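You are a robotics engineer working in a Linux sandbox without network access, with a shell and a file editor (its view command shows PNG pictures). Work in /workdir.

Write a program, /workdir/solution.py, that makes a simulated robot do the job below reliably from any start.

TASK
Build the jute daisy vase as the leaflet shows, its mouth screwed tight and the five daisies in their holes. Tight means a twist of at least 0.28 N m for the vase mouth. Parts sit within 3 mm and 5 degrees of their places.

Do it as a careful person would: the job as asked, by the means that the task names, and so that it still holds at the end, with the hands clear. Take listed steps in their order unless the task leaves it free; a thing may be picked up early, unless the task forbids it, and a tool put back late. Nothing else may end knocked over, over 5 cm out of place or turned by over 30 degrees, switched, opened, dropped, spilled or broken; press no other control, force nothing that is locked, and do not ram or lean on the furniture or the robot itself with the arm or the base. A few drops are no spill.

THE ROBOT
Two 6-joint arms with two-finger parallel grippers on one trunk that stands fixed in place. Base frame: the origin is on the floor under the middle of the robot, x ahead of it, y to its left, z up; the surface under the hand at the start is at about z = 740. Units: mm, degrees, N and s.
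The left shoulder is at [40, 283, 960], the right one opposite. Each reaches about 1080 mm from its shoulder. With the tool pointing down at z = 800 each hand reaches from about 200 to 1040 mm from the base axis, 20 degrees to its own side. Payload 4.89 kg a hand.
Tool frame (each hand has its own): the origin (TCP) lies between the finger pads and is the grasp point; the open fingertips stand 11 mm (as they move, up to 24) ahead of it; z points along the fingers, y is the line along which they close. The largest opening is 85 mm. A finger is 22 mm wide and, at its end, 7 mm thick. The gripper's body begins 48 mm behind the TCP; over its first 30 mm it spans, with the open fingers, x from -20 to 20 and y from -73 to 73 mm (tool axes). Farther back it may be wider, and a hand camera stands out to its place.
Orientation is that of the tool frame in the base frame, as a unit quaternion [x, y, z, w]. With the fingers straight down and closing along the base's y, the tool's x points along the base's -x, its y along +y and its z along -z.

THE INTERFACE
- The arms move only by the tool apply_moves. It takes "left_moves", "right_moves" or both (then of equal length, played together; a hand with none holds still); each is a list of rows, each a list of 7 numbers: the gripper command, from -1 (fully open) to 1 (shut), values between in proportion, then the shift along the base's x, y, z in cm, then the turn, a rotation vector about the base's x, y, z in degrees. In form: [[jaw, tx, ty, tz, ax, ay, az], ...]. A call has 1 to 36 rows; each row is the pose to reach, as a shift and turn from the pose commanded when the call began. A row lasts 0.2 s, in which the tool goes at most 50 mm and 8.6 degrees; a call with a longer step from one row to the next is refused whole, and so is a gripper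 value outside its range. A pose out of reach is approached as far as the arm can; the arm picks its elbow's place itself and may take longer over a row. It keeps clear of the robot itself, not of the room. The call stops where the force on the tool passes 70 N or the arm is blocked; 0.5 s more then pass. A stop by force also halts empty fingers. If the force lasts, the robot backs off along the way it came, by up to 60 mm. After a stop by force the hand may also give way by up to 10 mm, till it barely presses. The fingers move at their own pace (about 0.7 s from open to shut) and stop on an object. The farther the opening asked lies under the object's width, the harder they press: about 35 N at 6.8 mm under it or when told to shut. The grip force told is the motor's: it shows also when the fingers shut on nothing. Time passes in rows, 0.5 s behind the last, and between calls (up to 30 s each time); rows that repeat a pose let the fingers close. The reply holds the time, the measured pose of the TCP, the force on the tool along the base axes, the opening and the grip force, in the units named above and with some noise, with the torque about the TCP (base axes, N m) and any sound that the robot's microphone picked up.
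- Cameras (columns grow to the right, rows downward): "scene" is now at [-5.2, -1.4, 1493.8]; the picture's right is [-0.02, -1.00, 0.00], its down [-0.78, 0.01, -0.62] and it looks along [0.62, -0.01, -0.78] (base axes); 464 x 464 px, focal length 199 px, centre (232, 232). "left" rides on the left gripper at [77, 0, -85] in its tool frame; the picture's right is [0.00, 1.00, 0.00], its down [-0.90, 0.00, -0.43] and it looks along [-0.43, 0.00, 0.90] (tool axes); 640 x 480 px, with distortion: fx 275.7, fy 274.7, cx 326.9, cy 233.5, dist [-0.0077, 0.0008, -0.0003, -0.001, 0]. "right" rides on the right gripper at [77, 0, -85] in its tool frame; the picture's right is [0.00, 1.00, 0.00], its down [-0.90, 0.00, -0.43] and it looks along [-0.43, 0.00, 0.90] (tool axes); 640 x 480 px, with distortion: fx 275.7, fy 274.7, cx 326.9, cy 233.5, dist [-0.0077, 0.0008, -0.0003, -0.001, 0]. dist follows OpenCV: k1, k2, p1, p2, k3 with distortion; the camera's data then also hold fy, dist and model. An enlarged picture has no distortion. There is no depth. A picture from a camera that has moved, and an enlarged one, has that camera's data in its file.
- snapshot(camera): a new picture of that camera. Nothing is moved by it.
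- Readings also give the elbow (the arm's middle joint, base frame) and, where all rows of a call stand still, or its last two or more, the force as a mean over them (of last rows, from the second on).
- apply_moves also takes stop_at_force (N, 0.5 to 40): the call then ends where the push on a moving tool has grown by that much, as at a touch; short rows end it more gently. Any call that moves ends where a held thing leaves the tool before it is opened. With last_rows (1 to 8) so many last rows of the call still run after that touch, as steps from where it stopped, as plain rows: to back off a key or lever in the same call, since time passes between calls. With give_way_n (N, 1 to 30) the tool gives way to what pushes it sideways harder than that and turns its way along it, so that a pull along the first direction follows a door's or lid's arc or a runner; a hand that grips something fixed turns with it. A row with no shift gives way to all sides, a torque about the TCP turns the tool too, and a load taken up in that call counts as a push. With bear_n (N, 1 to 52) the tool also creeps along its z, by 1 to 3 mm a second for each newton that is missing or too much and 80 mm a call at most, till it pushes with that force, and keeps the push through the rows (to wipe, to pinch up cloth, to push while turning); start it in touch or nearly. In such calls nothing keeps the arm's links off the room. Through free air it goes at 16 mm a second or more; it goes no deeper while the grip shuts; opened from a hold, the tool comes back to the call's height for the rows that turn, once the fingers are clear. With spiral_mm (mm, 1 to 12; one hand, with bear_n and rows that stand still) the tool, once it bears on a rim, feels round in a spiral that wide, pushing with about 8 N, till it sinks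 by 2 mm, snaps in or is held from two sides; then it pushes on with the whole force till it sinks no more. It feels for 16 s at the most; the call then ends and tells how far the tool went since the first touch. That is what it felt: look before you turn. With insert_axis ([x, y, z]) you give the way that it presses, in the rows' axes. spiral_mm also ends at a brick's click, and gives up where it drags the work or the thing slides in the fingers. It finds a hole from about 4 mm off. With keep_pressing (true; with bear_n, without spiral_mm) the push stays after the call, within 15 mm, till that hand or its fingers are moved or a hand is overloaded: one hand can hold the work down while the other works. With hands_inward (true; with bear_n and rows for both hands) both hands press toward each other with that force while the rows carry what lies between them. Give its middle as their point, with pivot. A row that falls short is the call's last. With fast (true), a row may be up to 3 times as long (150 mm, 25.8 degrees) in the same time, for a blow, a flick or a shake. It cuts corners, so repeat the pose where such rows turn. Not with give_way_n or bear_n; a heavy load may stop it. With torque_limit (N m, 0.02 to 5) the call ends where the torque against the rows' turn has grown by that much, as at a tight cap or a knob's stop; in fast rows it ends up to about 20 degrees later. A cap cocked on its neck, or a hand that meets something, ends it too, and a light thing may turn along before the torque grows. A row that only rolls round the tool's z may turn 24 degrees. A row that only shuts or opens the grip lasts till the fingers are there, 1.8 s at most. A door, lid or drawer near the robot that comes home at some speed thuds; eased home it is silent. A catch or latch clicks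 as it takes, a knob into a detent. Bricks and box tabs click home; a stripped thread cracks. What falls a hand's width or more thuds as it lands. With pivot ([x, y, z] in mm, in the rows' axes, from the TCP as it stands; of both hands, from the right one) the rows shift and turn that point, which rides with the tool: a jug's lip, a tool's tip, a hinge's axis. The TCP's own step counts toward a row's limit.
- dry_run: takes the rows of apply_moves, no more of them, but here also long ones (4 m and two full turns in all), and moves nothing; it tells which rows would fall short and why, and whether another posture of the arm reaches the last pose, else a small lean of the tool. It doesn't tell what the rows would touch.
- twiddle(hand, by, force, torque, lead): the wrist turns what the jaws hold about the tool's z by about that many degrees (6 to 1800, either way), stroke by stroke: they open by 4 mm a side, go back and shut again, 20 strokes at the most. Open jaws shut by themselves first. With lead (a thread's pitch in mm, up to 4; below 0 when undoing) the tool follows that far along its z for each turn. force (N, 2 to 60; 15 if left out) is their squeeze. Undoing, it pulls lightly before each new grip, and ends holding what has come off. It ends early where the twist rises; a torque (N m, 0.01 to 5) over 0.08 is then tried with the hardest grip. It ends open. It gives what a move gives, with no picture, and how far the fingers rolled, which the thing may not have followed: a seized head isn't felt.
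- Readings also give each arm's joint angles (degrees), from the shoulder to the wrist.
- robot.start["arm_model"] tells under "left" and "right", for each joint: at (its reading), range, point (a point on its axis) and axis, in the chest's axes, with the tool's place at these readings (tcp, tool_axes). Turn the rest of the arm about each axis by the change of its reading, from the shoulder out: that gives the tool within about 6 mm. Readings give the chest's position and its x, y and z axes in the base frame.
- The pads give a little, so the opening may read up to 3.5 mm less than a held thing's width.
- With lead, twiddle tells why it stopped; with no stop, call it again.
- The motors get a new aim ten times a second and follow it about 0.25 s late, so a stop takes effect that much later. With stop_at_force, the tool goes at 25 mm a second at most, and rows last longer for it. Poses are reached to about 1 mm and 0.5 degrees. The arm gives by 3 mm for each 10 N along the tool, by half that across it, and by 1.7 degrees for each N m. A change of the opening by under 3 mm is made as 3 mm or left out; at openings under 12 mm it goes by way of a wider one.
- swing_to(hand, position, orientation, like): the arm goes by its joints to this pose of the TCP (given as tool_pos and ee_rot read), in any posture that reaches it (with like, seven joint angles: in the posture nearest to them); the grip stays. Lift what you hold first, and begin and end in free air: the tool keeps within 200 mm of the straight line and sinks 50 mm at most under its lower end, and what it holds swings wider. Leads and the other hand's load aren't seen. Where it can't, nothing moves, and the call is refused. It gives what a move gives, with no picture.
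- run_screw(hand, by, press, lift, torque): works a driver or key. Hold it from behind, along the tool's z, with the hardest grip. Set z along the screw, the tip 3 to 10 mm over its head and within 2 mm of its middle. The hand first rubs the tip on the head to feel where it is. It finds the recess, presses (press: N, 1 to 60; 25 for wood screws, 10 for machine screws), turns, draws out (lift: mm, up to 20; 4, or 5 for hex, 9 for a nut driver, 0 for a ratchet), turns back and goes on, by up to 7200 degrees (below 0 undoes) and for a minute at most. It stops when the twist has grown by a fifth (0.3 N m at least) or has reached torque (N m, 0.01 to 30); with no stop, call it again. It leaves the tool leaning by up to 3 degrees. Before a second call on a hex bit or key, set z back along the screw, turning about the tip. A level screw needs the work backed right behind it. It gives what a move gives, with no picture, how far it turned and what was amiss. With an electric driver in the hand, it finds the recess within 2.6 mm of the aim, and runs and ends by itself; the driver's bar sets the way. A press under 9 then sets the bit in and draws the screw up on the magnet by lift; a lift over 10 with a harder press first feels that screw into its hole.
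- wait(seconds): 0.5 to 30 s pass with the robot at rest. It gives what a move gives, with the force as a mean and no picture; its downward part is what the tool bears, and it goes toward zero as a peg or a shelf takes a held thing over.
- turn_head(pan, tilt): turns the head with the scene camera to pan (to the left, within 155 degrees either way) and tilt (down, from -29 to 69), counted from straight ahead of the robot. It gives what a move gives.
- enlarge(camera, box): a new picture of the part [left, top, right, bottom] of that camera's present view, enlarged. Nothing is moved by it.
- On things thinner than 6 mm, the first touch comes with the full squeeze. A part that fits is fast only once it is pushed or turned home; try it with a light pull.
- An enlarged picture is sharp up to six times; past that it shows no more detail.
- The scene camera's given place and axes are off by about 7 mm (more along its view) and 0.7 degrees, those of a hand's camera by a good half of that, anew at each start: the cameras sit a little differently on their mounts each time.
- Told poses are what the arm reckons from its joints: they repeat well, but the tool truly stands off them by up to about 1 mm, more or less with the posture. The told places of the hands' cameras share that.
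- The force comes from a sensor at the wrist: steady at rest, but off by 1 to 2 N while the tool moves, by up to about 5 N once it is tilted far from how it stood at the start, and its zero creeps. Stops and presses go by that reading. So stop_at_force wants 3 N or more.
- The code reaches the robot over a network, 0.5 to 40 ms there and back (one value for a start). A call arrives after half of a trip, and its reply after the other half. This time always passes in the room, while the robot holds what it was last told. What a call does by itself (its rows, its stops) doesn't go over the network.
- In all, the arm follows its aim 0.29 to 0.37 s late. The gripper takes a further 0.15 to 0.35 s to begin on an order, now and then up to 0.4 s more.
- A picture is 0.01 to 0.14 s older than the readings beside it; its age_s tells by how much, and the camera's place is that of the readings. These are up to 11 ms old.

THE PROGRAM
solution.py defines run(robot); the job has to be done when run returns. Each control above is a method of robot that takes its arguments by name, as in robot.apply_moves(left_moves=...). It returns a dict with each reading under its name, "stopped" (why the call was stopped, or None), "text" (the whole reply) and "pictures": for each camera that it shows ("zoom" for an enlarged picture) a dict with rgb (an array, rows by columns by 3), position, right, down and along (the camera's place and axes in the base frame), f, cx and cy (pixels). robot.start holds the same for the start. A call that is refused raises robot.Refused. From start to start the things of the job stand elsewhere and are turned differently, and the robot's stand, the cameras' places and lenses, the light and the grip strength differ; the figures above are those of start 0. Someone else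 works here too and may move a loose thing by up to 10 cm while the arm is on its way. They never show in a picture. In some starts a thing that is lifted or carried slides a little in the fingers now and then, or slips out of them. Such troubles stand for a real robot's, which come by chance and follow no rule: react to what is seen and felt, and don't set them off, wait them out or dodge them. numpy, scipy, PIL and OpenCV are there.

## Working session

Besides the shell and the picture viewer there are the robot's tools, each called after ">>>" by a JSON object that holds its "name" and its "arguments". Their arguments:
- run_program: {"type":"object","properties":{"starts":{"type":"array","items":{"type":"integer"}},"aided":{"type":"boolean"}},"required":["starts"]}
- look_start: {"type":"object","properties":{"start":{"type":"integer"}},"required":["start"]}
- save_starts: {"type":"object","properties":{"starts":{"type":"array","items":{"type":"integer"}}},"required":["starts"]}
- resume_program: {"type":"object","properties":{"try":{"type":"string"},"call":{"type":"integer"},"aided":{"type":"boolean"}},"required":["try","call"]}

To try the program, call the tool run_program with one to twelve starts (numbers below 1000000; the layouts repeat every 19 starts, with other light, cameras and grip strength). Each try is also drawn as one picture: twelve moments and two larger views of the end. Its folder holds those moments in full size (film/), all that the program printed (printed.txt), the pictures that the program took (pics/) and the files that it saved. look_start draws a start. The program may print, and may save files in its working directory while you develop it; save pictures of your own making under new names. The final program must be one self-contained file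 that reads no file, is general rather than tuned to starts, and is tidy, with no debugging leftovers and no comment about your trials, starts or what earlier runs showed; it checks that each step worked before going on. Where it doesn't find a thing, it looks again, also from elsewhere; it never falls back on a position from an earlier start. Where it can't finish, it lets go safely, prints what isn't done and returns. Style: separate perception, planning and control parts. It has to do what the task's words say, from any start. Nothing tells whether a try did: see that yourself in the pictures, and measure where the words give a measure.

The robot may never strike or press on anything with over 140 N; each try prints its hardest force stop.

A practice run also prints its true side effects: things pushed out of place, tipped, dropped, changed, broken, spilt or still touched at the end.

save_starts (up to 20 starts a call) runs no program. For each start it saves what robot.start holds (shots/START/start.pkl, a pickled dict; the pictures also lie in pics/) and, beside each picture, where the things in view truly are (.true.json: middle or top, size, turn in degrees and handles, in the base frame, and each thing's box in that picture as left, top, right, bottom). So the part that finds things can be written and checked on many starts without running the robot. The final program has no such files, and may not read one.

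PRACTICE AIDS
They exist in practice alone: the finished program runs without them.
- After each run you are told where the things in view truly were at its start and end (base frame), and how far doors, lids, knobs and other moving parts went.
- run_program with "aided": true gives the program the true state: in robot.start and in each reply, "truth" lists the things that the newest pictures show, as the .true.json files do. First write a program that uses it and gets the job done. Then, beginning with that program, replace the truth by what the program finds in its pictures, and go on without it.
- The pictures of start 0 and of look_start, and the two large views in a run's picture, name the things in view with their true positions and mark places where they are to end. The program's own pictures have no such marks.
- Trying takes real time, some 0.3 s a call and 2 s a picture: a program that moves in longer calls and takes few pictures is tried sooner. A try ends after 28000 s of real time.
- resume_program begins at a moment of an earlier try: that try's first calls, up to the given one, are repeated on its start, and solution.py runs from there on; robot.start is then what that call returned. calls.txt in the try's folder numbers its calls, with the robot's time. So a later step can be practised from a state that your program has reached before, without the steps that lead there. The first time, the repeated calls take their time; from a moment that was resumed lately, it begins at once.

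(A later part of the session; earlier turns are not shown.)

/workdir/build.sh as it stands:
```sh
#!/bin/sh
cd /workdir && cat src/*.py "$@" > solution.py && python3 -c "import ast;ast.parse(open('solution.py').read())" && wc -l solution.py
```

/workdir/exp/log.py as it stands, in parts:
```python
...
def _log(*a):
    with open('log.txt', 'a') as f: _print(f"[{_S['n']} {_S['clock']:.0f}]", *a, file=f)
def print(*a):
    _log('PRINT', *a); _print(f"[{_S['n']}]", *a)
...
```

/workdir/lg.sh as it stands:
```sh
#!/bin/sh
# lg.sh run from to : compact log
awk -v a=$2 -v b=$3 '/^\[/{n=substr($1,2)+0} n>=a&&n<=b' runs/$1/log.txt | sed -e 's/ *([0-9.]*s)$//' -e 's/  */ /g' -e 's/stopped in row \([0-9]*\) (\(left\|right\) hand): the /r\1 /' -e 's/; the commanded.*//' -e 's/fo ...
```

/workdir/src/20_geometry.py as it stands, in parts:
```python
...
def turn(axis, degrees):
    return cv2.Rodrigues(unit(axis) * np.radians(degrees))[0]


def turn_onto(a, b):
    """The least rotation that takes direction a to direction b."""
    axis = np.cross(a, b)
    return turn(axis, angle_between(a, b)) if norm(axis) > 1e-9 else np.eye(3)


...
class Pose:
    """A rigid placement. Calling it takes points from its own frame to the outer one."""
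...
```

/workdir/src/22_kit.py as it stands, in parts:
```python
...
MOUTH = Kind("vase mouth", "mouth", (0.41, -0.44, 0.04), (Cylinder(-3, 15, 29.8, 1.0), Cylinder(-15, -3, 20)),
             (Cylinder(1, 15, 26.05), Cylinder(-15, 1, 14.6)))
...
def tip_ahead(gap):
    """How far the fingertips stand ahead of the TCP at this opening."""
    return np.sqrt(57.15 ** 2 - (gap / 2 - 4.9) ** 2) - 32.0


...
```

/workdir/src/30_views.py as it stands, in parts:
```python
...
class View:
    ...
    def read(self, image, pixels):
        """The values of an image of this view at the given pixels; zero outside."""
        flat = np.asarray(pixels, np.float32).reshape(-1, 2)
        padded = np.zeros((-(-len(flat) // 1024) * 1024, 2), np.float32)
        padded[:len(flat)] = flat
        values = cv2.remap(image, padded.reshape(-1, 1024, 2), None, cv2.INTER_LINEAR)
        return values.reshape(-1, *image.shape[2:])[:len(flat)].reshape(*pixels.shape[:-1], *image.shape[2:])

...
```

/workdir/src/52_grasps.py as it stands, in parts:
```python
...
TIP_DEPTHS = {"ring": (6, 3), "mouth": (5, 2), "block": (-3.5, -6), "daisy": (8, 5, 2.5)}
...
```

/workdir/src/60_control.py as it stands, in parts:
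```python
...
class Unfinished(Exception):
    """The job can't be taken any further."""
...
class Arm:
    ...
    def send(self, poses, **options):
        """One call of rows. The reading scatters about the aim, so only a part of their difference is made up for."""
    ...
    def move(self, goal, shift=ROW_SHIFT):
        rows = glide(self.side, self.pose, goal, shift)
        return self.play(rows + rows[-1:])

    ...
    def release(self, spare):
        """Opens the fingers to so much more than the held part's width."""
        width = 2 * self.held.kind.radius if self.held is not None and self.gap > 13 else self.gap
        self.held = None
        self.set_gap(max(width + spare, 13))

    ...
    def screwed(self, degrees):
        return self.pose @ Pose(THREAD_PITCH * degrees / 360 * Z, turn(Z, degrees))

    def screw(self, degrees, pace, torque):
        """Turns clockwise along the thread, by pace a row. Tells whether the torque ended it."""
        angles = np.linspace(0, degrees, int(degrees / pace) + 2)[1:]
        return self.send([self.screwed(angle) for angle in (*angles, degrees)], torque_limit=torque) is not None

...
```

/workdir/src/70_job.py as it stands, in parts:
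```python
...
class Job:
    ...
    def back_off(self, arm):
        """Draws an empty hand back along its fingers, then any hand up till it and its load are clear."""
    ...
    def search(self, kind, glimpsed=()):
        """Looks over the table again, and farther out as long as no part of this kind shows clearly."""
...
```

```bash
cd /workdir && for r in 021_start1 021_start14 021_start4 023_start1 023_start14; do echo "=== $r"; grep -vE "plan_move|refit|fit_|is_there|STEP|feel|stop:|^      |find_parts|grip " runs/$r/log.txt | sed -e 's/  */ /g' -e 's/^\[[0-9]* [0-9]*\]//' | cut -c1-140 | awk '{printf "%s |", $0} END {print ""}' | cut -c1-2600; done; sed -n 1,12p runs/022_start1/log.txt | cut -c1-200
```

```text
=== 021_start1
 VARIANT (14, 1) 0 1 0 | PRINT vase mouth: the fingers met something on their way; looking again. | landed [(884.0, -80.0)] | 20 0.05 2.7 902.8 [(884.0, -100.0)] | 40 0.03 2.5 902.7 [(884.0, -120.0)] | 60 0.03 2.9 902.6 [(884.0, -140.0)] | 80 0.03 3.2 902.4 [(883.0, -160.0)] | 100 0.05 2.8 902.4 [(883.0, 180.0)] | 120 0.03 3.0 902.2 [(883.0, 160.0)] | 140 0.04 3.0 902.2 [(883.0, 140.0)] | 160 0.05 3.7 902.0 [(883.0, 120.0)] | 180 0.03 2.4 901.9 [(883.0, 100.0)] | 200 0.04 3.8 901.8 [(883.0, 80.0)] | 220 0.02 3.4 901.4 [(882.0, 60.0)] | 240 0.05 6.4 901.2 [(882.0, 40.0)] | 260 0.04 5.3 901.1 [(882.0, 20.0)] | stroke 110 [723.9 55.5 901.1] [0.2 0.31 0.04] [-0.5 -0.1 5.3] [(882.0, 20.0)] | stroke 110 [724. 54.8 898.1] [-0.01 -0.32 0.01] [ 1.7 -0.7 1.3] [(880.0, 120.0)] | stroke 110 [724.4 55.6 896. ] [ 0.26 -0.01 0.02] [1.8 0.6 2.7] [(877.0, -139.0)] | stroke 110 [723.6 55.5 893.7] [0.23 0.13 0.04] [ 0. -0.1 2. ] [(876.0, -40.0)] | 5.6 0.05 0.1  | 11.5 0.02 2.9  | 17.4 0.11 0.0 [(875.0, -57.0)] | 23.4 0.19 0.0  | 29.3 0.22 0.1  | 35.2 0.33 -0.4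 [(875.0, -75.0)] | 40.9 0.37 -0.1  | 45.3 1.36 0.9  | undo 45.1 0.59 | undo 44.1 -0.09 | undo 42.7 -0.37 | undo 40.5 -0.36 | undo 38.2 -0.37 | [(875.0, -75.0)] | PRINT Not done: test over. |
=== 021_start14
 VARIANT (14, -1) 4 1 0 | >> the right tool went since the first touch: [-0.9, 0.5, -66.4] | landed [(884.0, -84.0)] | 20 0.03 0.2 904.0 [(884.0, -104.0)] | 40 0.04 0.7 903.8 [(884.0, -124.0)] | 60 0.03 0.2 903.6 [(883.0, -144.0)] | 80 0.04 2.5 903.5 [(883.0, -164.0)] | 100 0.02 2.9 903.4 [(883.0, 176.0)] | 120 0.05 3.2 903.3 [(883.0, 156.0)] | 140 0.05 3.3 902.9 [(883.0, 136.0)] | 160 0.05 3.1 902.6 [(883.0, 116.0)] | 180 0.05 3.0 902.5 [(883.0, 96.0)] | 200 0.04 3.7 902.5 [(882.0, 76.0)] | 220 0.05 3.5 902.2 [(882.0, 56.0)] | 240 0.04 3.3 902.0 [(882.0, 36.0)] | 260 0.04 3.1 901.8 [(882.0, 16.0)] | stroke 110 [723.9 -45.7 901.8] [ 0. -0.07 0.04] [0.6 0.2 3.1] [(882.0, 16.0)] | stroke 110 [723.9 -45.9 899.3] [-0.05 -0.32 0.04] [-0.3 0.5 0.8] [(880.0, 116.0)] | stroke 110 [723.8 -45.5 897.1] [-0.16 -0.27 0.03] [ 1.8 -0.9 0.6] [(877.0, -144.0)] | stroke 110 [723.8 -45.9 895.2] [-0.18 -0.36 0.05] [ 2.2 -0.2 2.5] [(875.0, -45.0)] | 5.9 0.04 0.2  | 12.0 0.04 0.3  | 17.8 0.15 0.4 [(875.0, -63.0)] | 23.7 0.23 0.3  | 29.5 0.28 0.6  | 35.4 0.38 0.7 [(875.0, -80.0)] | 41.3 0.64 0.4  | undo 40.1 0.04 | undo 38.4 -0.38 | undo 36.7 -0.37 | undo 34.8 -0.36 | undo 32.7 -0.38 | [(875.0, -77.0)] | PRINT Not done: test over. |
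=== 021_start4
 VARIANT (12, 2) 5 1 1 | >> the left tool went since the first touch: [-0.9, 0.6, -4.9] | >> the left tool went since the first touch: [-0.9, -0.3, -4.1] | PRINT beige ring: the fingers did not close on it; looking again. | >> the left tool went since the first touch: [0.0, 0.2, -0.7] | landed [(884.0, 125.0)] | 20 0.04 2.6 905.5 [(884.0, 105.0)] | 40 0.02 3.0 905.2 [(884.0, 85.0)] | 60 0.04 0.9 905.1 [(884.0, 65.0)] | 80 0.06 2.7 904.9 [(883.0, 45.0)] | 100 0.02 2.8 904.7 [(883.0, 25.0)] | 120 0.05 2.5 904.6 [(883.0, 5.0)] | 140 0.06 3.1 904.6 [(883.0, -15.0)] | 160 0.06 3.2 904.5 [(883.0, -35.0)] | 180 0.05 4.1 904.6 [(883.0, -55.0)] | 200 0.06 4.2 904.4 [(883.0, -75.0)] | 220 0.05 4.3 904.3 [(883.0, -95.0)] | 240 0.06 4.1 904.1 [(883.0, -115.0)] | 260 0.05 5.9 903.9 [(882.0, -135.0)] | stroke 110 [623.6 106.3 903.9] [0.54 0.71 0.05] [-1.7 0.5 5.9] [(882.0, -135.0)] | stroke 110 [624.1 105.4 900.9] [ 0.03 -0.09 0.05] [-0.7 -1.1 2.5] [(880.0, -35.0)] | stroke 110 [624.9 106.1 899.1] [ 0.23 -0.07 0.04] [0. 0.3 3.2] [(878.0, 65.0)] | stroke 110 [624.5 105.3 896.4] [0.04 0.04 0.05] [ 0.4 -0.9 3.3] [(875.0, 165.0)] | 5.7 0.04 0.1  | 12.2 0.05 0.2  | 17.9 0.05 0.0 [(875.0, 147.0)] | 24.1 0.04 0.0  | 30.0 0.05 0.2  | 36.0 0.08 0.4 [(875.0, 129.0)] | 41.8 0.1 0.3  | 47.6 0.29 0.4  | 53.8 0.18 0.1 [(875.0, 111.0)] | 59.6 0.19 0.2  | 65.8 0.13 0.5  | 71.9 0.11 1.9 [(875.0, 94.0)] | 77.6 0.14 0.5  | 82.9 0.5 0.5  | 89.4 0.24 0.5 [(875.0, 76.0)] | 95.1 0.44 0.0  | 101.6 0.11 1.9  | 107.0 0.47 0.1 [(875.0, 62.0)] | 113.5 0.22 0.2  | 118.0 1.15 1.6  | undo 117.8 0.14 | undo 116.5 -0.13 | undo 114.2 -0.14 | undo 112.3 -0.11 | undo 110.5 -0.27 | [(875.0, 60.0)] | PRINT Not done: test over. |
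=== 023_start1
 VARIANT (14, 1) 0 1 0 | >> the left tool went since the first touch: [-0.7, 0.7, -5.5] | PRINT red ring: it slipped out of the fingers; looking again. | PRINT purple ring: it slipped out of the fingers; looking again. | >> heard: thud | PRINT purple ring: it slipped out of the fingers; looking again. | >> the left tool went since the first touch: [0.4, -1.5, -0.9] | PRINT beige ring: it slipped out of the fingers; looking again. | landed [(884.0, -80.0)] | stroke 110 [724.7 56. 901.9] [0.08 0.24 0.04] [ 0.2 -1. 3.4] [(882.0, 20.0)] | stroke 110 [724.6 56.2 899.6] [0.11 0.29 0.03] [ 0.5 -1.5 3.4] [(880.0, 120.0)] | stroke 110 [724.5 56.6 897.5] [0.17 0.01 0.03] [ 0.1 -0.5 2.8] [(878.0, -141.0)] | stroke 110 [724.6 55.8 894.9] [0.05 0.12 0.03] [ 1. -1.3 2.9] [(875.0, -41.0)] | 5.9 0.01 0.5  | 11.8 0.03 0.5  | 17.5 0.03 0.4 [(875.0, -58.0)] | 23.8 0.01 -0.1  | 29.6 0.02 0.6  | 35.7 0.05 0.3 [(875.0, -77.0)] | 41.7 0.09 0.7  | 47.4 0.13 0.6  | 53.4 0.13 1.0 [(875.0, -94.0)] | 59.5 0.13 0.9  | 65.4 0.22 0.6  | 71.8 0.15 1.0 [(875.0, -112.0)] | 77.6 0.2 0.5  | 83.4 0.28 0.5  | 89.1 0.31 0.4 [(875.0, -125.0)] | 95.7 0.09 0.8  | 101.4 0.2 0.0  | 105.7 1.14 0.4 [(875.0, -140.0)] | undo 105.8 -0.05 | undo 103.9 -0.07 | undo 102.1 -0.1 | undo 100.3 -0.2 | undo 98.3 -0.29 | [(875.0, -134.0)] | PRINT Not done: test over. |
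=== 023_start14
 VARIANT (14, -1) 4 1 0 | >> the left tool went since the first touch: [-0.8, 0.7, -6.4] | landed [(884.0, -79.0)] | stroke 110 [724.7 -45. 901.8] [0.05 0.08 0.03] [-0.6 -0.4 0.2] [(882.0, 21.0)] | stroke 110 [724.8 -45.2 899.1] [0.02 0.07 0.04] [-0.7 0.2 0.4] [(880.0, 121.0)] | stroke 110 [725. -45.2 897.2] [-0.02 -0.03 0.04] [-0.2 -0.5 0.1] [(877.0, -139.0)] | stroke 110 [724.7 -45.1 894.7] [0.03 0. 0.04] [-1.2 -1.1 0.7] [(875.0, -39.0)] | 5.8 0.02 0.6  | 11.8 0.03 0.8  | 17.8 0.05 0.4 [(875.0, -56.0)] | 24.0 0.02 0.4  | 29.6 0.04 0.6  | 35.8 0.06 0.5 [(875.0, -75.0)] | 41.8 0.08 0.7  | 47.3 0.27 0.6  | 53.4 0.18 0.2 [(875.0, -92.0)] | 59.4 0.18 0.1  | 65.3 0.32 -0.1  | 70.7 0.22 0.6 [(875.0, -106.0)] | 77.0 0.38 0.0  | 83.0 0.44 0.1  | 89.0 0.4 -0.1 [(875.0, -119.0)] | 95.4 0.26 0.1  | 101.0 0.36 0.6  | 107.3 0.37 1.0 [(875.0, -130.0)] | 112.7 0.59 -0.1  | 119.5 0.16 0.4  | 124.1 0.85 0.2 [(875.0, -141.0)] | undo 124.1 0.05 | undo 122.1 -0.01 | undo 120.5 -0.28 | undo 118.2 -0.14 | undo 116.4 -0.44 | [(875.0, -135.0)] | PRINT Not done: test over. |
[2 383] [(850.0, 156.0, 0), (875.0, -46.0, 0), (812.0, -90.0, 0)]
[6 395]   grip True gap 60.2 of 59.6 squeeze 31.1
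[11 405] wiggle False -98 0.06 [(850.0, 153.0, 0), (875.0, -106.0, 0), (812.0, -91.0, 0)] undo -0.07 -0.11 Fz 0.8
[16 416] wiggle False -46 0.03 [(850.0, 154.0, 0), (874.0, -158.0, 0), (812.0, -90.0, 0)] undo -0.06 -0.05 Fz 3.1
[17 418]    stop: stopped in row 9 (left hand): the torque grew by the amount asked; the commanded pose is now the measured one
[21 422] wiggle True -41 -0.01 [(850.0, 153.0, 0), (874.0, -161.0, 0), (812.0, -91.0, 0)] undo -0.1 -0.11 Fz 0.4
[22 423]    stop: stopped in row 5 (left hand): the torque grew by the amount asked; the commanded pose is now the measured one
[26 427] wiggle True -44 -0.01 [(850.0, 155.0, 0), (874.0, -157.0, 0), (812.0, -90.0, 0)] undo -0.25 -0.34 Fz 0.8
[27 428]    stop: stopped in row 6 (left hand): the torque grew by the amount asked; the commanded pose is now the measured one
[31 432] wiggle True -47 -0.01 [(850.0, 156.0, 0), (874.0, -155.0, 0), (812.0, -90.0, 0)] undo -0.19 -0.07 Fz 1.9
[32 434]    stop: stopped in row 6 (left hand): the torque grew by the amount asked; the commanded pose is now the measured one
[36 438] wiggle True -46 0.01 [(850.0, 154.0, 0), (874.0, -151.0, 0), (812.0, -91.0, 0)] undo -0.05 -0.17 Fz 0.6
```

```bash
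cd /workdir && cat > t_turn.py <<'EOF'
import glob,re,sys,pickle,numpy as np
out=[]
for run in sorted(sum([glob.glob('runs/%s_start*'%a) for a in sys.argv[1:]],[])):
    try: L=open(run+'/log.txt').read().split('\n')
    except: continue
    held=[l for l in L if 'fit_held vase mouth' in l and 'yaw' in l]
    built=[l for l in L if 'fit_built vase mouth' in l and 'yaw' in l]
    if not held or not built: continue
    y0=float(re.search(r'yaw (-?[\d.]+)',held[-1]).group(1)); y1=float(re.search(r'yaw (-?[\d.]+)',built[-1]).group(1))
    t=(y0-y1)%360+1080
    if t>1300: t-=360
    bore=[re.search(r'bore ([\d.]+)',l).group(1) for l in L if 'it bore' in l]
    wu=[l.split()[-1] for l in L if ' wind_up ' in l]
    z=re.search(r'at \[\s*[\d.-]+\s+[\d.-]+\s+([\d.]+)',built[-1]).group(1)
    out.append(t); print(run[5:],int(t),bore,wu,z,len(held), end=' | ')
print(); print(np.sort(out).astype(int))
EOF
python t_turn.py 026 027 030 036 037 042; grep -E "screw|wind_up|stop:.*torque" runs/042_start158/log.txt | cut -c1-150
```

```text
026_start0 1151 ['1.08'] ['1.08'] 874.99 1 | 026_start14 1140 ['0.85'] ['0.85'] 874.3 1 | 026_start2 1141 ['0.82'] ['0.82'] 876.31 1 | 026_start3 1143 ['0.79'] ['0.79'] 876.19 1 | 026_start4 1163 ['0.78'] ['0.78'] 877.9 1 | 026_start7 1152 ['0.74'] ['0.00', '0.74'] 873.99 1 | 027_start1 1151 ['1.02'] ['1.02'] 874.6 1 | 027_start10 1152 ['0.85'] ['0.85'] 873.93 1 | 027_start5 1150 ['1.00'] ['1.00'] 873.85 1 | 027_start6 1147 ['0.88'] ['0.88'] 875.45 1 | 027_start8 1147 ['0.78'] ['0.78'] 874.19 1 | 030_start11 1151 ['0.81'] ['0.81'] 875.15 1 | 030_start13 1160 ['0.81'] ['0.81'] 873.96 1 | 030_start16 1159 ['0.95'] ['0.95'] 874.19 1 | 030_start17 1151 ['0.84'] ['0.84'] 873.92 1 | 030_start5 1191 ['0.86'] ['0.86'] 873.53 1 | 030_start9 1152 ['1.21'] ['1.21']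 874.14 1 | 036_start19 1152 ['0.73'] ['0.73'] 874.1 1 | 036_start20 1151 ['0.87'] ['0.87'] 875.83 1 | 036_start21 1152 ['0.89'] ['0.89'] 874.31 1 | 036_start22 1161 ['0.82'] ['0.82'] 876.66 1 | 036_start23 1152 ['0.77'] ['0.77'] 874.41 1 | 036_start24 1152 ['0.90'] ['0.90'] 873.42 1 | 036_start25 1159 ['1.06'] ['1.06'] 874.45 1 | 036_start26 1155 ['0.88'] ['0.88'] 874.29 1 | 036_start31 1150 ['0.82'] ['0.82'] 875.28 1 | 036_start33 1164 ['0.81'] ['0.00', '0.81'] 874.71 1 | 036_start34 1151 ['0.71'] ['0.71'] 874.21 1 | 036_start37 1184 ['0.72'] ['0.72'] 874.33 1 | 037_start27 1141 ['0.72'] ['0.72'] 875.39 1 | 037_start28 1142 ['0.97'] ['0.97'] 874.38 1 | 037_start29 1158 ['1.12'] ['1.12'] 874.94 1 | 037_start30 1157 ['0.87'] ['0.87'] 875. 1 | 037_start32 1150 ['0.85'] ['0.85'] 875.44 1 | 037_start36 1162 ['0.84'] ['0.84'] 873.97 1 | 037_start40 1170 ['0.89'] ['0.89'] 874.58 1 | 037_start43 1166 ['0.82'] ['0.82'] 874.8 1 | 037_start44 1159 ['0.77'] ['0.35', '0.77'] 875.48 1 | 037_start50 1151 ['0.81'] ['0.81'] 875.23 1 | 037_start56 1146 ['0.76'] ['0.76'] 873.97 1 | 042_start102 1153 ['0.91'] ['0.91'] 874.22 1 | 042_start111 1151 ['0.78'] ['0.78'] 876.44 1 | 042_start127 1157 ['0.94'] ['0.94'] 875.17 1 | 042_start142 1143 ['0.77'] ['0.77'] 873.69 1 | 042_start152 1153 ['0.77'] ['0.77'] 875.06 1 | 042_start153 1152 ['0.78'] ['0.78'] 874.02 1 | 042_start156 1158 ['0.86'] ['0.86'] 874.36 1 | 042_start158 1152 ['0.71'] ['0.71'] 873.9 1 | 042_start161 1152 ['0.84'] ['0.84'] 875.23 1 | 042_start164 1140 ['0.79'] ['0.79'] 876.57 1 | 042_start167 1237 ['0.96'] ['0.96'] 874.11 1 | 042_start178 1152 ['0.99'] ['0.99'] 874.29 1 | 
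[1140 1140 1141 1141 1142 1143 1143 1146 1147 1147 1150 1150 1150 1151
 1151 1151 1151 1151 1151 1151 1151 1152 1152 1152 1152 1152 1152 1152
 1152 1152 1152 1152 1153 1153 1155 1157 1157 1158 1158 1159 1159 1159
 1160 1161 1162 1163 1164 1166 1170 1184 1191 1237]
[171 270]   screw 324 False roll 163 F [0.9 1.9 0.4]
[177 287]   screw 324 False roll 162 F [0.7 0.4 3.2]
[183 305]   screw 324 False roll 162 F [0.4 2.1 0.3]
[189 320]   screw 57 False roll -105 F [ 0.  -0.3  0.5]
[190 328]   screw 34 False roll -71 F [ 0.3  0.3 -0.1]
[191 337]   screw 34 False roll -37 F [-0.2 -0.2 -0.2]
[192 350]   screw 34 False roll -4 F [ 0.5 -0.2  0.1]
[193 354]    stop: stopped in row 13 (left hand): the torque grew by the amount asked; the commanded pose is now the measured one
[193 354]   screw 34 True roll 6 F [ 0.2  0.7 -0.1]
[198 360]    stop: stopped in row 4 (left hand): the torque grew by the amount asked; the commanded pose is now the measured one
[198 360]   screw 34 True roll 9 F [0.  0.  0.2]
[203 366]    stop: stopped in row 3 (left hand): the torque grew by the amount asked; the commanded pose is now the measured one
[203 366]   screw 34 True roll 12 F [0.  0.4 0.1]
[208 374]    stop: stopped in row 7 (left hand): the torque grew by the amount asked; the commanded pose is now the measured one
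[208 374]   screw 34 True roll 19 F [0.3 0.1 0. ]
[212 378]   wind_up 0.71
```

```bash
cd /workdir && cat > exp/x_seat.py <<'EOF'

STEPS = STEPS[:6]
_t0 = Job.tighten
def _tighten(s, arm, rise):
    r = arm.robot
    def yaws():
        t = r.snapshot(camera=arm.name)['truth']
        g = lambda n: next((x['yaw'] for x in t if x['name'].startswith(n)), np.nan)
        return g('vase m'), g('vase f'), g('purple')
    y0 = yaws()
    def total():
        y = yaws(); return f"{(y0[0] - y[0] + 60) % 360 + 1020:.0f}/f{y[1]:.0f}/p{y[2]:.0f}"
    _log('X landed', y0)
    _t0(s, arm, rise)
    _log('X first', total())
    cup, post = MOUTH.bodies[0], s.world.post.pose
    width = 2 * cup.radius
    grip = post(((cup.low + cup.high) / 2 - TIP_DEPTHS["mouth"][0] + tip_ahead(width)) * Z)
    for limit in (0.7, 1.0, 1.3):
        level = Pose(grip - 0.6 * Z, turn_onto(arm.pose.axis, -Z) @ arm.pose.rot)
        arm.move(level @ Pose(rot=turn(Z, -arm.roll - 120)), 20.0)
        arm.grip(width, MOUTH.pinch)
        for k in range(4):
            r0 = arm.roll
            st = arm.screw(30, 1.0, limit); tq = []
            for j in range(4):
                arm.send([arm.screwed(0.75)] * 3); tq.append(round(abs(float(arm.torque @ arm.pose.axis)), 2))
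                if tq[-1] > limit: break
            _log('X', limit, st, f'{arm.roll - r0:.0f}', tq, total())
        if limit < 1.3: arm.release(10); _log('X open', total())
    arm.send([arm.screwed(-1)] * 3)
    for limit in (0.2, 0.25, 0.3, 0.3, 0.35):
        r0 = arm.roll
        st = arm.send([arm.screwed(-0.5 * j) for j in range(1, 17)], torque_limit=limit)
        _log('X undo', limit, bool(st), f'{arm.roll - r0:.1f}', round(float(arm.torque @ arm.pose.axis), 2), total())
    arm.release(10); s.back_off(arm); raise Unfinished('test over')
Job.tighten = _tighten
EOF
./build.sh exp/log.py exp/x_seat.py
```

```text
2416 solution.py
```

>>> {"name": "run_program", "arguments": {"starts": [142,164,27,28,14,2], "aided": true}}

```text
start 142: the program ran to its end; ended at 503 s after 299 calls; force stops 0; side effects: none; picture: runs/043_start142/film.png
truly, at the start (base frame, mm): green wound ring middle [620.0, 245.0, 758.0], turned -90.0 degrees; cream wound ring middle [743.0, 167.0, 758.0], turned -30.0 degrees; red wound ring middle [678.0, 347.0, 758.0], turned -159.0 degrees; beige wound ring middle [715.0, 255.0, 758.0], turned -90.0 degrees; purple wound ring middle [579.0, 40.0, 758.0], turned -111.0 degrees; five-hole stem block middle [554.0, -159.0, 759.0], turned 103.0 degrees; short twine daisy middle [785.0, -211.0, 764.0], turned -114.0 degrees; short twine daisy middle [760.0, 56.0, 764.0], turned 179.0 degrees; middling twine daisy middle [703.0, -137.0, 758.0], turned -4.0 degrees; middling twine daisy middle [664.0, -206.0, 758.0], turned 76.0 degrees; tall twine daisy middle [780.0, -36.0, 761.0], turned 178.0 degrees; vase mouth middle [575.0, -47.0, 764.0], turned -134.0 degrees; vase foot middle [675.0, 55.0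, 812.0], turned -90.0 degrees; project board middle [675.0, 55.0, 756.0], turned -90.0 degrees
truly, at the end (base frame, mm): green wound ring middle [674.0, 55.0, 774.0], turned -100.0 degrees; cream wound ring middle [675.0, 55.0, 793.0], turned -46.0 degrees; red wound ring middle [675.0, 54.0, 812.0], turned 168.0 degrees; beige wound ring middle [675.0, 54.0, 831.0], turned -116.0 degrees; purple wound ring middle [675.0, 54.0, 850.0], turned -115.0 degrees; five-hole stem block middle [552.0, -159.0, 759.0], turned 103.0 degrees; short twine daisy middle [785.0, -211.0, 764.0], turned -114.0 degrees; short twine daisy middle [760.0, 56.0, 764.0], turned 179.0 degrees; middling twine daisy middle [703.0, -137.0, 758.0], turned -4.0 degrees; middling twine daisy middle [664.0, -206.0, 758.0], turned 76.0 degrees; tall twine daisy middle [779.0, -36.0, 761.0], turned 178.0 degrees; vase mouth middle [675.0, 55.0, 875.0], turned -180.0 degrees
[207] The mouth is tight: it bore 0.81 N m.
[298] Stopped, as test over. Not built in: vase mouth.

start 164: the program ran to its end; ended at 612 s after 341 calls; force stops 0; side effects: none; picture: runs/043_start164/film.png
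truly, at the start (base frame, mm): green wound ring middle [639.0, 297.0, 758.0], turned -55.0 degrees; cream wound ring middle [728.0, 212.0, 758.0], turned 23.0 degrees; red wound ring middle [798.0, 358.0, 758.0], turned -48.0 degrees; beige wound ring middle [814.0, 248.0, 758.0], turned 14.0 degrees; purple wound ring middle [626.0, 112.0, 758.0], turned 114.0 degrees; five-hole stem block middle [606.0, -130.0, 760.0], turned 55.0 degrees; short twine daisy middle [724.0, -170.0, 764.0], turned -82.0 degrees; short twine daisy middle [757.0, 4.0, 764.0], turned -177.0 degrees; middling twine daisy middle [840.0, 55.0, 753.0], turned 44.0 degrees; middling twine daisy middle [836.0, -151.0, 753.0], turned 126.0 degrees; tall twine daisy middle [763.0, -74.0, 775.0], turned -79.0 degrees; vase mouth middle [746.0, -243.0, 760.0], turned -62.0 degrees; vase foot middle [725.0, 105.0, 812.0], turned -90.0 degrees; project board middle [725.0, 105.0, 756.0], turned -90.0 degrees
truly, at the end (base frame, mm): green wound ring middle [724.0, 106.0, 774.0], turned -77.0 degrees; cream wound ring middle [725.0, 106.0, 793.0], turned 12.0 degrees; red wound ring middle [724.0, 105.0, 812.0], turned -74.0 degrees; beige wound ring middle [725.0, 106.0, 831.0], turned -4.0 degrees; purple wound ring middle [724.0, 106.0, 850.0], turned 93.0 degrees; five-hole stem block middle [604.0, -130.0, 759.0], turned 54.0 degrees; short twine daisy middle [723.0, -170.0, 764.0], turned -82.0 degrees; short twine daisy middle [756.0, 4.0, 764.0], turned -177.0 degrees; middling twine daisy middle [840.0, 55.0, 753.0], turned 44.0 degrees; middling twine daisy middle [836.0, -151.0, 753.0], turned 127.0 degrees; tall twine daisy middle [762.0, -73.0, 775.0], turned -84.0 degrees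; vase mouth middle [725.0, 105.0, 875.0], turned -89.0 degrees
[62] cream ring: it slipped out of the fingers; looking again.
[252] The mouth is tight: it bore 0.84 N m.
[340] Stopped, as test over. Not built in: vase mouth.

start 27: the program ran to its end; ended at 541 s after 312 calls; force stops 0; side effects: none; picture: runs/043_start27/film.png
truly, at the start (base frame, mm): green wound ring middle [667.0, 287.0, 758.0], turned -69.0 degrees; cream wound ring middle [814.0, 211.0, 758.0], turned -135.0 degrees; red wound ring middle [786.0, 423.0, 758.0], turned 171.0 degrees; beige wound ring middle [866.0, 303.0, 758.0], turned -19.0 degrees; purple wound ring middle [736.0, 213.0, 758.0], turned -90.0 degrees; five-hole stem block middle [658.0, -141.0, 760.0], turned 164.0 degrees; short twine daisy middle [832.0, -308.0, 768.0], turned 30.0 degrees; short twine daisy middle [923.0, -29.0, 749.0], turned 153.0 degrees; middling twine daisy middle [784.0, -94.0, 758.0], turned 8.0 degrees; middling twine daisy middle [781.0, -211.0, 756.0], turned 154.0 degrees; tall twine daisy middle [886.0, 91.0, 757.0], turned -76.0 degrees; vase mouth middle [740.0, -2.0, 764.0], turned -63.0 degrees; vase foot middle [775.0, 105.0, 812.0], turned -90.0 degrees; project board middle [775.0, 105.0, 756.0], turned -90.0 degrees
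truly, at the end (base frame, mm): green wound ring middle [775.0, 106.0, 774.0], turned -81.0 degrees; cream wound ring middle [775.0, 105.0, 793.0], turned -150.0 degrees; red wound ring middle [775.0, 106.0, 812.0], turned 138.0 degrees; beige wound ring middle [775.0, 106.0, 831.0], turned -53.0 degrees; purple wound ring middle [776.0, 105.0, 850.0], turned -119.0 degrees; five-hole stem block middle [656.0, -141.0, 760.0], turned 164.0 degrees; short twine daisy middle [832.0, -308.0, 768.0], turned 30.0 degrees; short twine daisy middle [923.0, -29.0, 749.0], turned 153.0 degrees; middling twine daisy middle [783.0, -94.0, 758.0], turned 8.0 degrees; middling twine daisy middle [779.0, -210.0, 755.0], turned 154.0 degrees; tall twine daisy middle [887.0, 87.0, 757.0], turned -78.0 degrees; vase mouth middle [775.0, 105.0, 875.0], turned -127.0 degrees
[222] The mouth is tight: it bore 1.11 N m.
[311] Stopped, as test over. Not built in: vase mouth.

start 28: the program ran to its end; ended at 548 s after 307 calls; force stops 0; side effects: none; picture: runs/043_start28/film.png
truly, at the start (base frame, mm): green wound ring middle [620.0, 245.0, 758.0], turned -90.0 degrees; cream wound ring middle [743.0, 167.0, 758.0], turned -30.0 degrees; red wound ring middle [678.0, 347.0, 758.0], turned -159.0 degrees; beige wound ring middle [715.0, 255.0, 758.0], turned -90.0 degrees; purple wound ring middle [579.0, 40.0, 758.0], turned -111.0 degrees; five-hole stem block middle [554.0, -159.0, 759.0], turned 103.0 degrees; short twine daisy middle [785.0, -211.0, 764.0], turned -114.0 degrees; short twine daisy middle [760.0, 56.0, 764.0], turned 179.0 degrees; middling twine daisy middle [703.0, -136.0, 758.0], turned -4.0 degrees; middling twine daisy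 middle [664.0, -206.0, 758.0], turned 76.0 degrees; tall twine daisy middle [780.0, -35.0, 761.0], turned 178.0 degrees; vase mouth middle [575.0, -47.0, 764.0], turned -134.0 degrees; vase foot middle [675.0, 55.0, 812.0], turned -90.0 degrees; project board middle [675.0, 55.0, 756.0], turned -90.0 degrees; vase leaflet middle [960.0, -3.0, 873.0], turned -89.0 degrees
truly, at the end (base frame, mm): green wound ring middle [675.0, 55.0, 774.0], turned -108.0 degrees; cream wound ring middle [675.0, 55.0, 793.0], turned -49.0 degrees; red wound ring middle [675.0, 55.0, 812.0], turned 169.0 degrees; beige wound ring middle [675.0, 55.0, 831.0], turned -121.0 degrees; purple wound ring middle [675.0, 55.0, 850.0], turned -121.0 degrees; five-hole stem block middle [552.0, -159.0, 759.0], turned 103.0 degrees; short twine daisy middle [760.0, 56.0, 764.0], turned 179.0 degrees; middling twine daisy middle [703.0, -136.0, 758.0], turned -4.0 degrees; middling twine daisy middle [664.0, -206.0, 758.0], turned 76.0 degrees; tall twine daisy middle [779.0, -35.0, 761.0], turned 178.0 degrees; vase mouth middle [675.0, 55.0, 875.0], turned 169.0 degrees
[212] The mouth is tight: it bore 0.83 N m.
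[306] Stopped, as test over. Not built in: vase mouth.

start 14: the program ran to its end; ended at 1746 s after 689 calls; force stops 0; side effects: none; picture: runs/043_start14/film.png
truly, at the start (base frame, mm): green wound ring middle [681.0, 135.0, 758.0], turned -155.0 degrees; cream wound ring middle [819.0, 86.0, 758.0], turned -101.0 degrees; red wound ring middle [694.0, 255.0, 758.0], turned 145.0 degrees; beige wound ring middle [825.0, -16.0, 758.0], turned 8.0 degrees; purple wound ring middle [801.0, 258.0, 758.0], turned -23.0 degrees; five-hole stem block middle [629.0, -146.0, 762.0], turned -115.0 degrees; short twine daisy middle [725.0, -350.0, 763.0], turned -147.0 degrees; short twine daisy middle [779.0, -149.0, 780.0], turned -90.0 degrees; middling twine daisy middle [723.0, -140.0, 758.0], turned -39.0 degrees; middling twine daisy middle [830.0, -379.0, 753.0], turned -13.0 degrees; tall twine daisy middle [779.0, -245.0, 803.0], turned -90.0 degrees; vase mouth middle [635.0, -34.0, 764.0], turned -84.0 degrees; vase foot middle [725.0, -45.0, 812.0], turned -90.0 degrees
truly, at the end (base frame, mm): green wound ring middle [711.0, 69.0, 758.0], turned -143.0 degrees; cream wound ring middle [725.0, -45.0, 774.0], turned -114.0 degrees; red wound ring middle [725.0, -45.0, 793.0], turned 128.0 degrees; beige wound ring middle [825.0, -16.0, 758.0], turned 8.0 degrees; purple wound ring middle [801.0, 258.0, 758.0], turned -23.0 degrees; five-hole stem block middle [629.0, -146.0, 762.0], turned -115.0 degrees; short twine daisy middle [724.0, -350.0, 764.0], turned -147.0 degrees; short twine daisy middle [780.0, -150.0, 779.0], turned -90.0 degrees; middling twine daisy middle [721.0, -139.0, 758.0], turned -39.0 degrees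; middling twine daisy middle [830.0, -379.0, 753.0], turned -13.0 degrees; tall twine daisy middle [779.0, -245.0, 803.0], turned -90.0 degrees; vase mouth middle [635.0, -34.0, 764.0], turned -84.0 degrees
[35] green ring: it slipped out of the fingers; looking again.
[68] cream ring: it does not sit in its place; looking again.
[100] red ring: it does not sit in its place; looking again.
[162] red ring: it is not where it was; looking again.
[252] red ring: it is not where it was; looking again.
[342] red ring: it is not where it was; looking again.
[433] red ring: it is not where it was; looking again.
[523] red ring: it is not where it was; looking again.
[580] red ring: it is not where it was; looking again.
[636] red ring: it is not where it was; looking again.
[688] Stopped, as the red ring could not be built in. Not built in: red ring, beige ring, purple ring, vase mouth.

start 2: the program ran to its end; ended at 542 s after 321 calls; force stops 0; side effects: none; picture: runs/043_start2/film.png
truly, at the start (base frame, mm): green wound ring middle [674.0, 236.0, 758.0], turned -16.0 degrees; cream wound ring middle [875.0, 95.0, 758.0], turned 83.0 degrees; red wound ring middle [747.0, 358.0, 758.0], turned -23.0 degrees; beige wound ring middle [775.0, 245.0, 758.0], turned -170.0 degrees; purple wound ring middle [725.0, 165.0, 758.0], turned -90.0 degrees; five-hole stem block middle [675.0, 88.0, 762.0], turned 49.0 degrees; short twine daisy middle [732.0, -45.0, 764.0], turned 26.0 degrees; short twine daisy middle [860.0, 172.0, 764.0], turned 151.0 degrees; middling twine daisy middle [770.0, -122.0, 758.0], turned -169.0 degrees; middling twine daisy middle [863.0, -312.0, 753.0], turned 166.0 degrees; tall twine daisy middle [921.0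, -127.0, 752.0], turned -36.0 degrees; vase mouth middle [794.0, -285.0, 761.0], turned -2.0 degrees; vase foot middle [775.0, 55.0, 812.0], turned -90.0 degrees; project board middle [775.0, 55.0, 756.0], turned -90.0 degrees
truly, at the end (base frame, mm): green wound ring middle [775.0, 55.0, 774.0], turned -27.0 degrees; cream wound ring middle [774.0, 54.0, 793.0], turned 67.0 degrees; red wound ring middle [775.0, 55.0, 812.0], turned -50.0 degrees; beige wound ring middle [775.0, 55.0, 831.0], turned 171.0 degrees; purple wound ring middle [775.0, 55.0, 850.0], turned -110.0 degrees; five-hole stem block middle [675.0, 88.0, 762.0], turned 48.0 degrees; short twine daisy middle [731.0, -45.0, 764.0], turned 25.0 degrees; short twine daisy middle [860.0, 171.0, 764.0], turned 151.0 degrees; middling twine daisy middle [769.0, -122.0, 758.0], turned -169.0 degrees; middling twine daisy middle [882.0, -323.0, 749.0], turned -44.0 degrees; tall twine daisy middle [921.0, -127.0, 752.0], turned -36.0 degrees; vase mouth middle [775.0, 55.0, 875.0], turned -45.0 degrees
[237] The mouth is tight: it bore 0.87 N m.
[320] Stopped, as test over. Not built in: vase mouth.
```

```bash
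cd /workdir; for s in 142 164 27 28 2; do echo "== $s"; grep " X " runs/043_start$s/log.txt | sed -e 's/^\[[0-9]* [0-9]*\] X //' -e 's/True/T/' -e 's/False/F/' | awk '{printf "%s | ", $0} END {print ""}'; done; ./lg.sh 043_start14 22 110 190 | grep -v "^ " | grep -v "feel False"
```

```text
== 142
landed (-124.0, -90.0, -109.0) | first 1140/f-91/p-118 | 0.7 T 2 [0.26, 0.81] 1140/f-91/p-118 | 0.7 T 4 [0.27, 0.83] 1140/f-91/p-118 | 0.7 T 2 [0.1, 0.18, 0.55, 1.11] 1140/f-91/p-118 | 0.7 F 31 [0.76] 1140/f-91/p-118 | open 1140/f-91/p-118 | 1.0 T 2 [0.25, 0.54, 1.07] 1140/f-91/p-118 | 1.0 F 33 [0.96, 0.93, 0.92, 0.87] 1140/f-91/p-118 | 1.0 F 33 [0.48, 0.46, 0.49, 0.83] 1140/f-91/p-118 | 1.0 F 33 [0.99, 0.98, 0.98, 0.93] 1140/f-91/p-118 | open 1140/f-91/p-118 | 1.3 T 4 [0.27, 0.83, 1.13, 1.37] 1140/f-91/p-118 | 1.3 F 34 [0.9, 0.87, 0.85, 0.8] 1140/f-91/p-118 | 1.3 F 32 [0.8, 0.98, 1.05, 1.17] 1140/f-91/p-118 | 1.3 F 34 [0.94, 0.94, 0.85, 0.84] 1140/f-91/p-118 | undo 0.2 T -1.9 -0.0 1138/f-90/p-116 | undo 0.25 T -1.3 -0.03 1137/f-89/p-115 | undo 0.3 T -0.7 -0.04 1136/f-89/p-115 | undo 0.3 T -0.2 -0.08 1136/f-89/p-115 | undo 0.35 T -0.3 -0.07 1136/f-89/p-114 | 
== 164
landed (-23.0, -90.0, 105.0) | first 1151/f-91/p89 | 0.7 T 7 [0.3, 0.84] 1152/f-91/p89 | 0.7 F 31 [0.87] 1152/f-91/p89 | 0.7 F 31 [0.71] 1151/f-91/p89 | 0.7 F 31 [0.93] 1152/f-91/p89 | open 1151/f-91/p89 | 1.0 F 31 [0.82, 0.76, 0.96, 1.05] 1152/f-91/p89 | 1.0 F 33 [0.74, 0.78, 0.71, 0.69] 1152/f-91/p89 | 1.0 F 33 [0.54, 0.73, 0.61, 0.83] 1152/f-91/p89 | 1.0 F 33 [0.8, 0.79, 0.7, 0.78] 1152/f-91/p89 | open 1151/f-91/p89 | 1.3 F 31 [0.85, 0.91, 0.87, 1.06] 1152/f-91/p89 | 1.3 F 34 [0.74, 0.73, 0.65, 0.76] 1152/f-91/p89 | 1.3 F 33 [0.61, 0.83, 0.67, 0.8] 1152/f-91/p89 | 1.3 F 33 [0.79, 0.76, 0.8, 0.78] 1152/f-91/p89 |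 undo 0.2 T -2.6 -0.11 1149/f-89/p91 | undo 0.25 T -0.7 -0.14 1148/f-89/p92 | undo 0.3 T -0.5 -0.12 1148/f-89/p92 | undo 0.3 T -0.8 -0.11 1147/f-89/p92 | undo 0.35 T -0.9 -0.11 1146/f-89/p93 | 
== 27
landed (-53.0, -90.0, -102.0) | first 1158/f-91/p-121 | 0.7 T 0 [0.54, 0.85] 1158/f-91/p-122 | 0.7 F 31 [0.92] 1158/f-91/p-122 | 0.7 F 34 [0.65, 0.62, 0.57, 0.52] 1158/f-91/p-122 | 0.7 T 6 [0.08, 0.48, 0.8] 1158/f-91/p-122 | open 1158/f-91/p-122 | 1.0 T 0 [0.27, 0.81, 1.11] 1158/f-91/p-122 | 1.0 F 34 [0.99, 0.94, 0.93, 0.89] 1158/f-91/p-122 | 1.0 F 33 [0.56, 0.54, 0.67, 1.09] 1158/f-91/p-122 | 1.0 F 31 [1.04] 1158/f-91/p-122 | open 1158/f-91/p-122 | 1.3 T 2 [0.28, 0.81, 1.13, 1.33] 1158/f-91/p-122 | 1.3 F 34 [0.85, 0.87, 0.85, 0.81] 1158/f-91/p-122 | 1.3 F 33 [0.92, 1.03, 1.06, 1.22] 1158/f-91/p-122 | 1.3 F 34 [0.87, 0.89, 0.82, 0.78] 1158/f-91/p-122 | undo 0.2 T -1.5 -0.05 1156/f-90/p-120 | undo 0.25 T -0.7 -0.03 1156/f-90/p-120 | undo 0.3 T -1.2 -0.0 1154/f-89/p-119 | undo 0.3 T -0.1 -0.03 1154/f-89/p-119 | undo 0.35 T -0.3 -0.07 1154/f-89/p-119 | 
== 28
landed (-124.0, -90.0, -109.0) | first 1151/f-91/p-124 | 0.7 T 2 [0.06, 0.5, 0.71] 1151/f-91/p-124 | 0.7 F 34 [0.45, 0.42, 0.44, 0.46] 1151/f-91/p-124 | 0.7 F 30 [0.79] 1151/f-91/p-124 | 0.7 F 33 [0.54, 0.61, 0.51, 0.53] 1151/f-91/p-124 | open 1151/f-91/p-124 | 1.0 T 16 [0.27, 0.55, 1.03] 1152/f-91/p-124 | 1.0 F 34 [0.71, 0.65, 0.65, 0.64] 1151/f-91/p-124 | 1.0 F 33 [0.66, 0.75, 0.8, 0.86] 1151/f-91/p-124 | 1.0 F 33 [0.66, 0.7, 0.67, 0.64] 1151/f-91/p-124 | open 1151/f-91/p-124 | 1.3 F 32 [0.58, 0.52, 0.51, 0.43] 1151/f-91/p-124 | 1.3 F 32 [0.86, 0.82, 0.82, 0.8] 1152/f-91/p-124 | 1.3 F 34 [0.6, 0.56, 0.57, 0.55] 1151/f-91/p-124 | 1.3 F 32 [0.93, 0.88, 0.8, 0.88] 1152/f-91/p-124 | undo 0.2 T -3.5 0.01 1148/f-89/p-121 | undo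 0.25 T -0.5 -0.07 1148/f-89/p-121 | undo 0.3 T -0.2 -0.06 1147/f-89/p-121 | undo 0.3 T -0.4 -0.01 1147/f-89/p-121 | undo 0.35 T -0.5 0.02 1147/f-89/p-121 | 
== 2
landed (37.0, -90.0, -96.0) | first 1166/f-91/p-112 | 0.7 T 0 [0.29, 0.83] 1166/f-91/p-113 | 0.7 T 1 [0.1, 0.58, 0.82] 1166/f-91/p-113 | 0.7 T 0 [0.27, 0.85] 1166/f-91/p-113 | 0.7 T 1 [0.29, 0.56, 1.05] 1166/f-91/p-113 | open 1166/f-91/p-113 | 1.0 T 0 [0.28, 0.81, 1.14] 1166/f-91/p-113 | 1.0 T 6 [0.04, 0.31, 0.56, 1.13] 1166/f-91/p-113 | 1.0 F 30 [1.2] 1166/f-91/p-113 | 1.0 F 32 [0.82, 1.13] 1166/f-91/p-113 | open 1166/f-91/p-113 | 1.3 T 1 [0.26, 0.81, 1.07, 1.42] 1166/f-91/p-113 | 1.3 F 31 [1.55] 1166/f-92/p-113 | 1.3 F 34 [1.19, 1.16, 1.14, 0.94] 1166/f-92/p-113 | 1.3 T 6 [0.56, 0.89, 1.36] 1166/f-92/p-113 | undo 0.2 T -3.2 -0.07 1163/f-89/p-111 | undo 0.25 T -0.2 0.01 1163/f-89/p-110 | undo 0.3 T -0.4 -0.06 1162/f-89/p-110 | undo 0.3 T -0.3 -0.01 1162/f-89/p-110 | undo 0.35 T -0.3 -0.1 1162/f-89/p-110 | 
[22 36] find_parts 
[22 36] STEP green ring
[22 36] plan_move green ring side -1 builds True slant 0 lean 1 w 47.0 cost 1.3
[26 62] refit green ring at [681.88 134.83 757.74] tilt 0.8 score 0.82 err [0.88 -0.17 -0.26] tt 0 yaw -155.0 moved 0.8
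[26 62] plan_move green ring side -1 builds True slant 0 lean 1 w 47.0 cost 1.3
[29 66] is_there True 0.91
[32 71] grip True gap 41.2 of 47.0 squeeze 13.1
[34 75] stop: r10 held thing left the tool
[34 75] >> heard: thud
[35 77] PRINT green ring: it slipped out of the fingers; looking again.
[42 82] fit_built green ring at [726. -45.2 782.56] tilt 0.2 score 0.42 err [15. -114.2 24.56] tt 0 yaw -143.0 off [0.24 0.13 8.56]
[42 82] STEP cream ring
[42 82] plan_move cream ring side 1 builds True slant 0 lean 1 w 55.0 cost 1.2
[47 94] refit cream ring at [819.13 86.15 758.53] tilt 0.2 score 0.89 err [0.13 0.15 0.53] tt 0 yaw -101.0 moved 0.7
[47 94] plan_move cream ring side 1 builds True slant 0 lean 0 w 55.0 cost 1.1
[50 99] is_there True 0.94
[53 104] grip True gap 48.4 of 55.0 squeeze 14.4
[56 110] fit_base left post shift [-0.62 0.8 0.] score 0.50
[56 110] fit_held cream ring at [742.48 -89.61 898.81] tilt 0.1 score 0.91 err [0.48 0.39 -0.19] tt 0 yaw -111.0 slid [0.47 0.46 0.02] turned [-0.01 -0.09 -0.]
[68 123] fit_built cream ring at [724.95 -44.63 806.76] tilt 0.3 score 0.35 err [-0.05 0.37 32.76] tt 0 yaw -114.0 off [-0.2 -0.1 13.76]
[68 123] PRINT cream ring: it does not sit in its place; looking again.
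[75 129] fit_built cream ring at [725.44 -44.61 804.06] tilt 0.1 score 0.32 err [0.44 0.39 30.06] tt 0 yaw -114.0 off [0.29 -0.08 11.06]
[75 129] STEP red ring
[75 129] plan_move red ring side 1 builds True slant 0 lean 1 w 59.0 cost 1.0
[79 135] refit red ring at [693.92 254.57 758.21] tilt 0.9 score 0.85 err [-0.08 -0.43 0.21] tt 0 yaw 145.0 moved 0.8
[79 135] plan_move red ring side 1 builds True slant 0 lean 1 w 59.0 cost 0.9
[82 139] is_there True 0.90
[85 144] grip True gap 51.1 of 59.0 squeeze 14.6
[88 150] fit_base left post shift [-0.3 -0.72 0.] score 0.61
[88 150] fit_held red ring at [772.5 -53.24 900.72] tilt 0.6 score 0.89 err [-1.5 -0.24 0.72] tt 1 yaw 125.0 slid [0.87 0.14 -1.12] turned [0.62 -0.28 0.]
[100 164] fit_built red ring at [724.79 -45.04 812.9] tilt 0.1 score 0.20 err [-0.21 -0.04 19.9] tt 0 yaw 128.0 off [-0.06 0.21 0.9]
[100 164] PRINT red ring: it does not sit in its place; looking again.
[107 168] fit_built red ring at [724.84 -45.08 811.53] tilt 0.2 score 0.23 err [-0.16 -0.08 18.53] tt 0 yaw 128.0 off [-0.01 0.17 -0.47]
[107 168] fit_caught red ring at [724.36 -43.13 886.8] tilt 12.6 score 0.04 err [-0.64 1.87 93.8] tt 0 yaw 128.0
```

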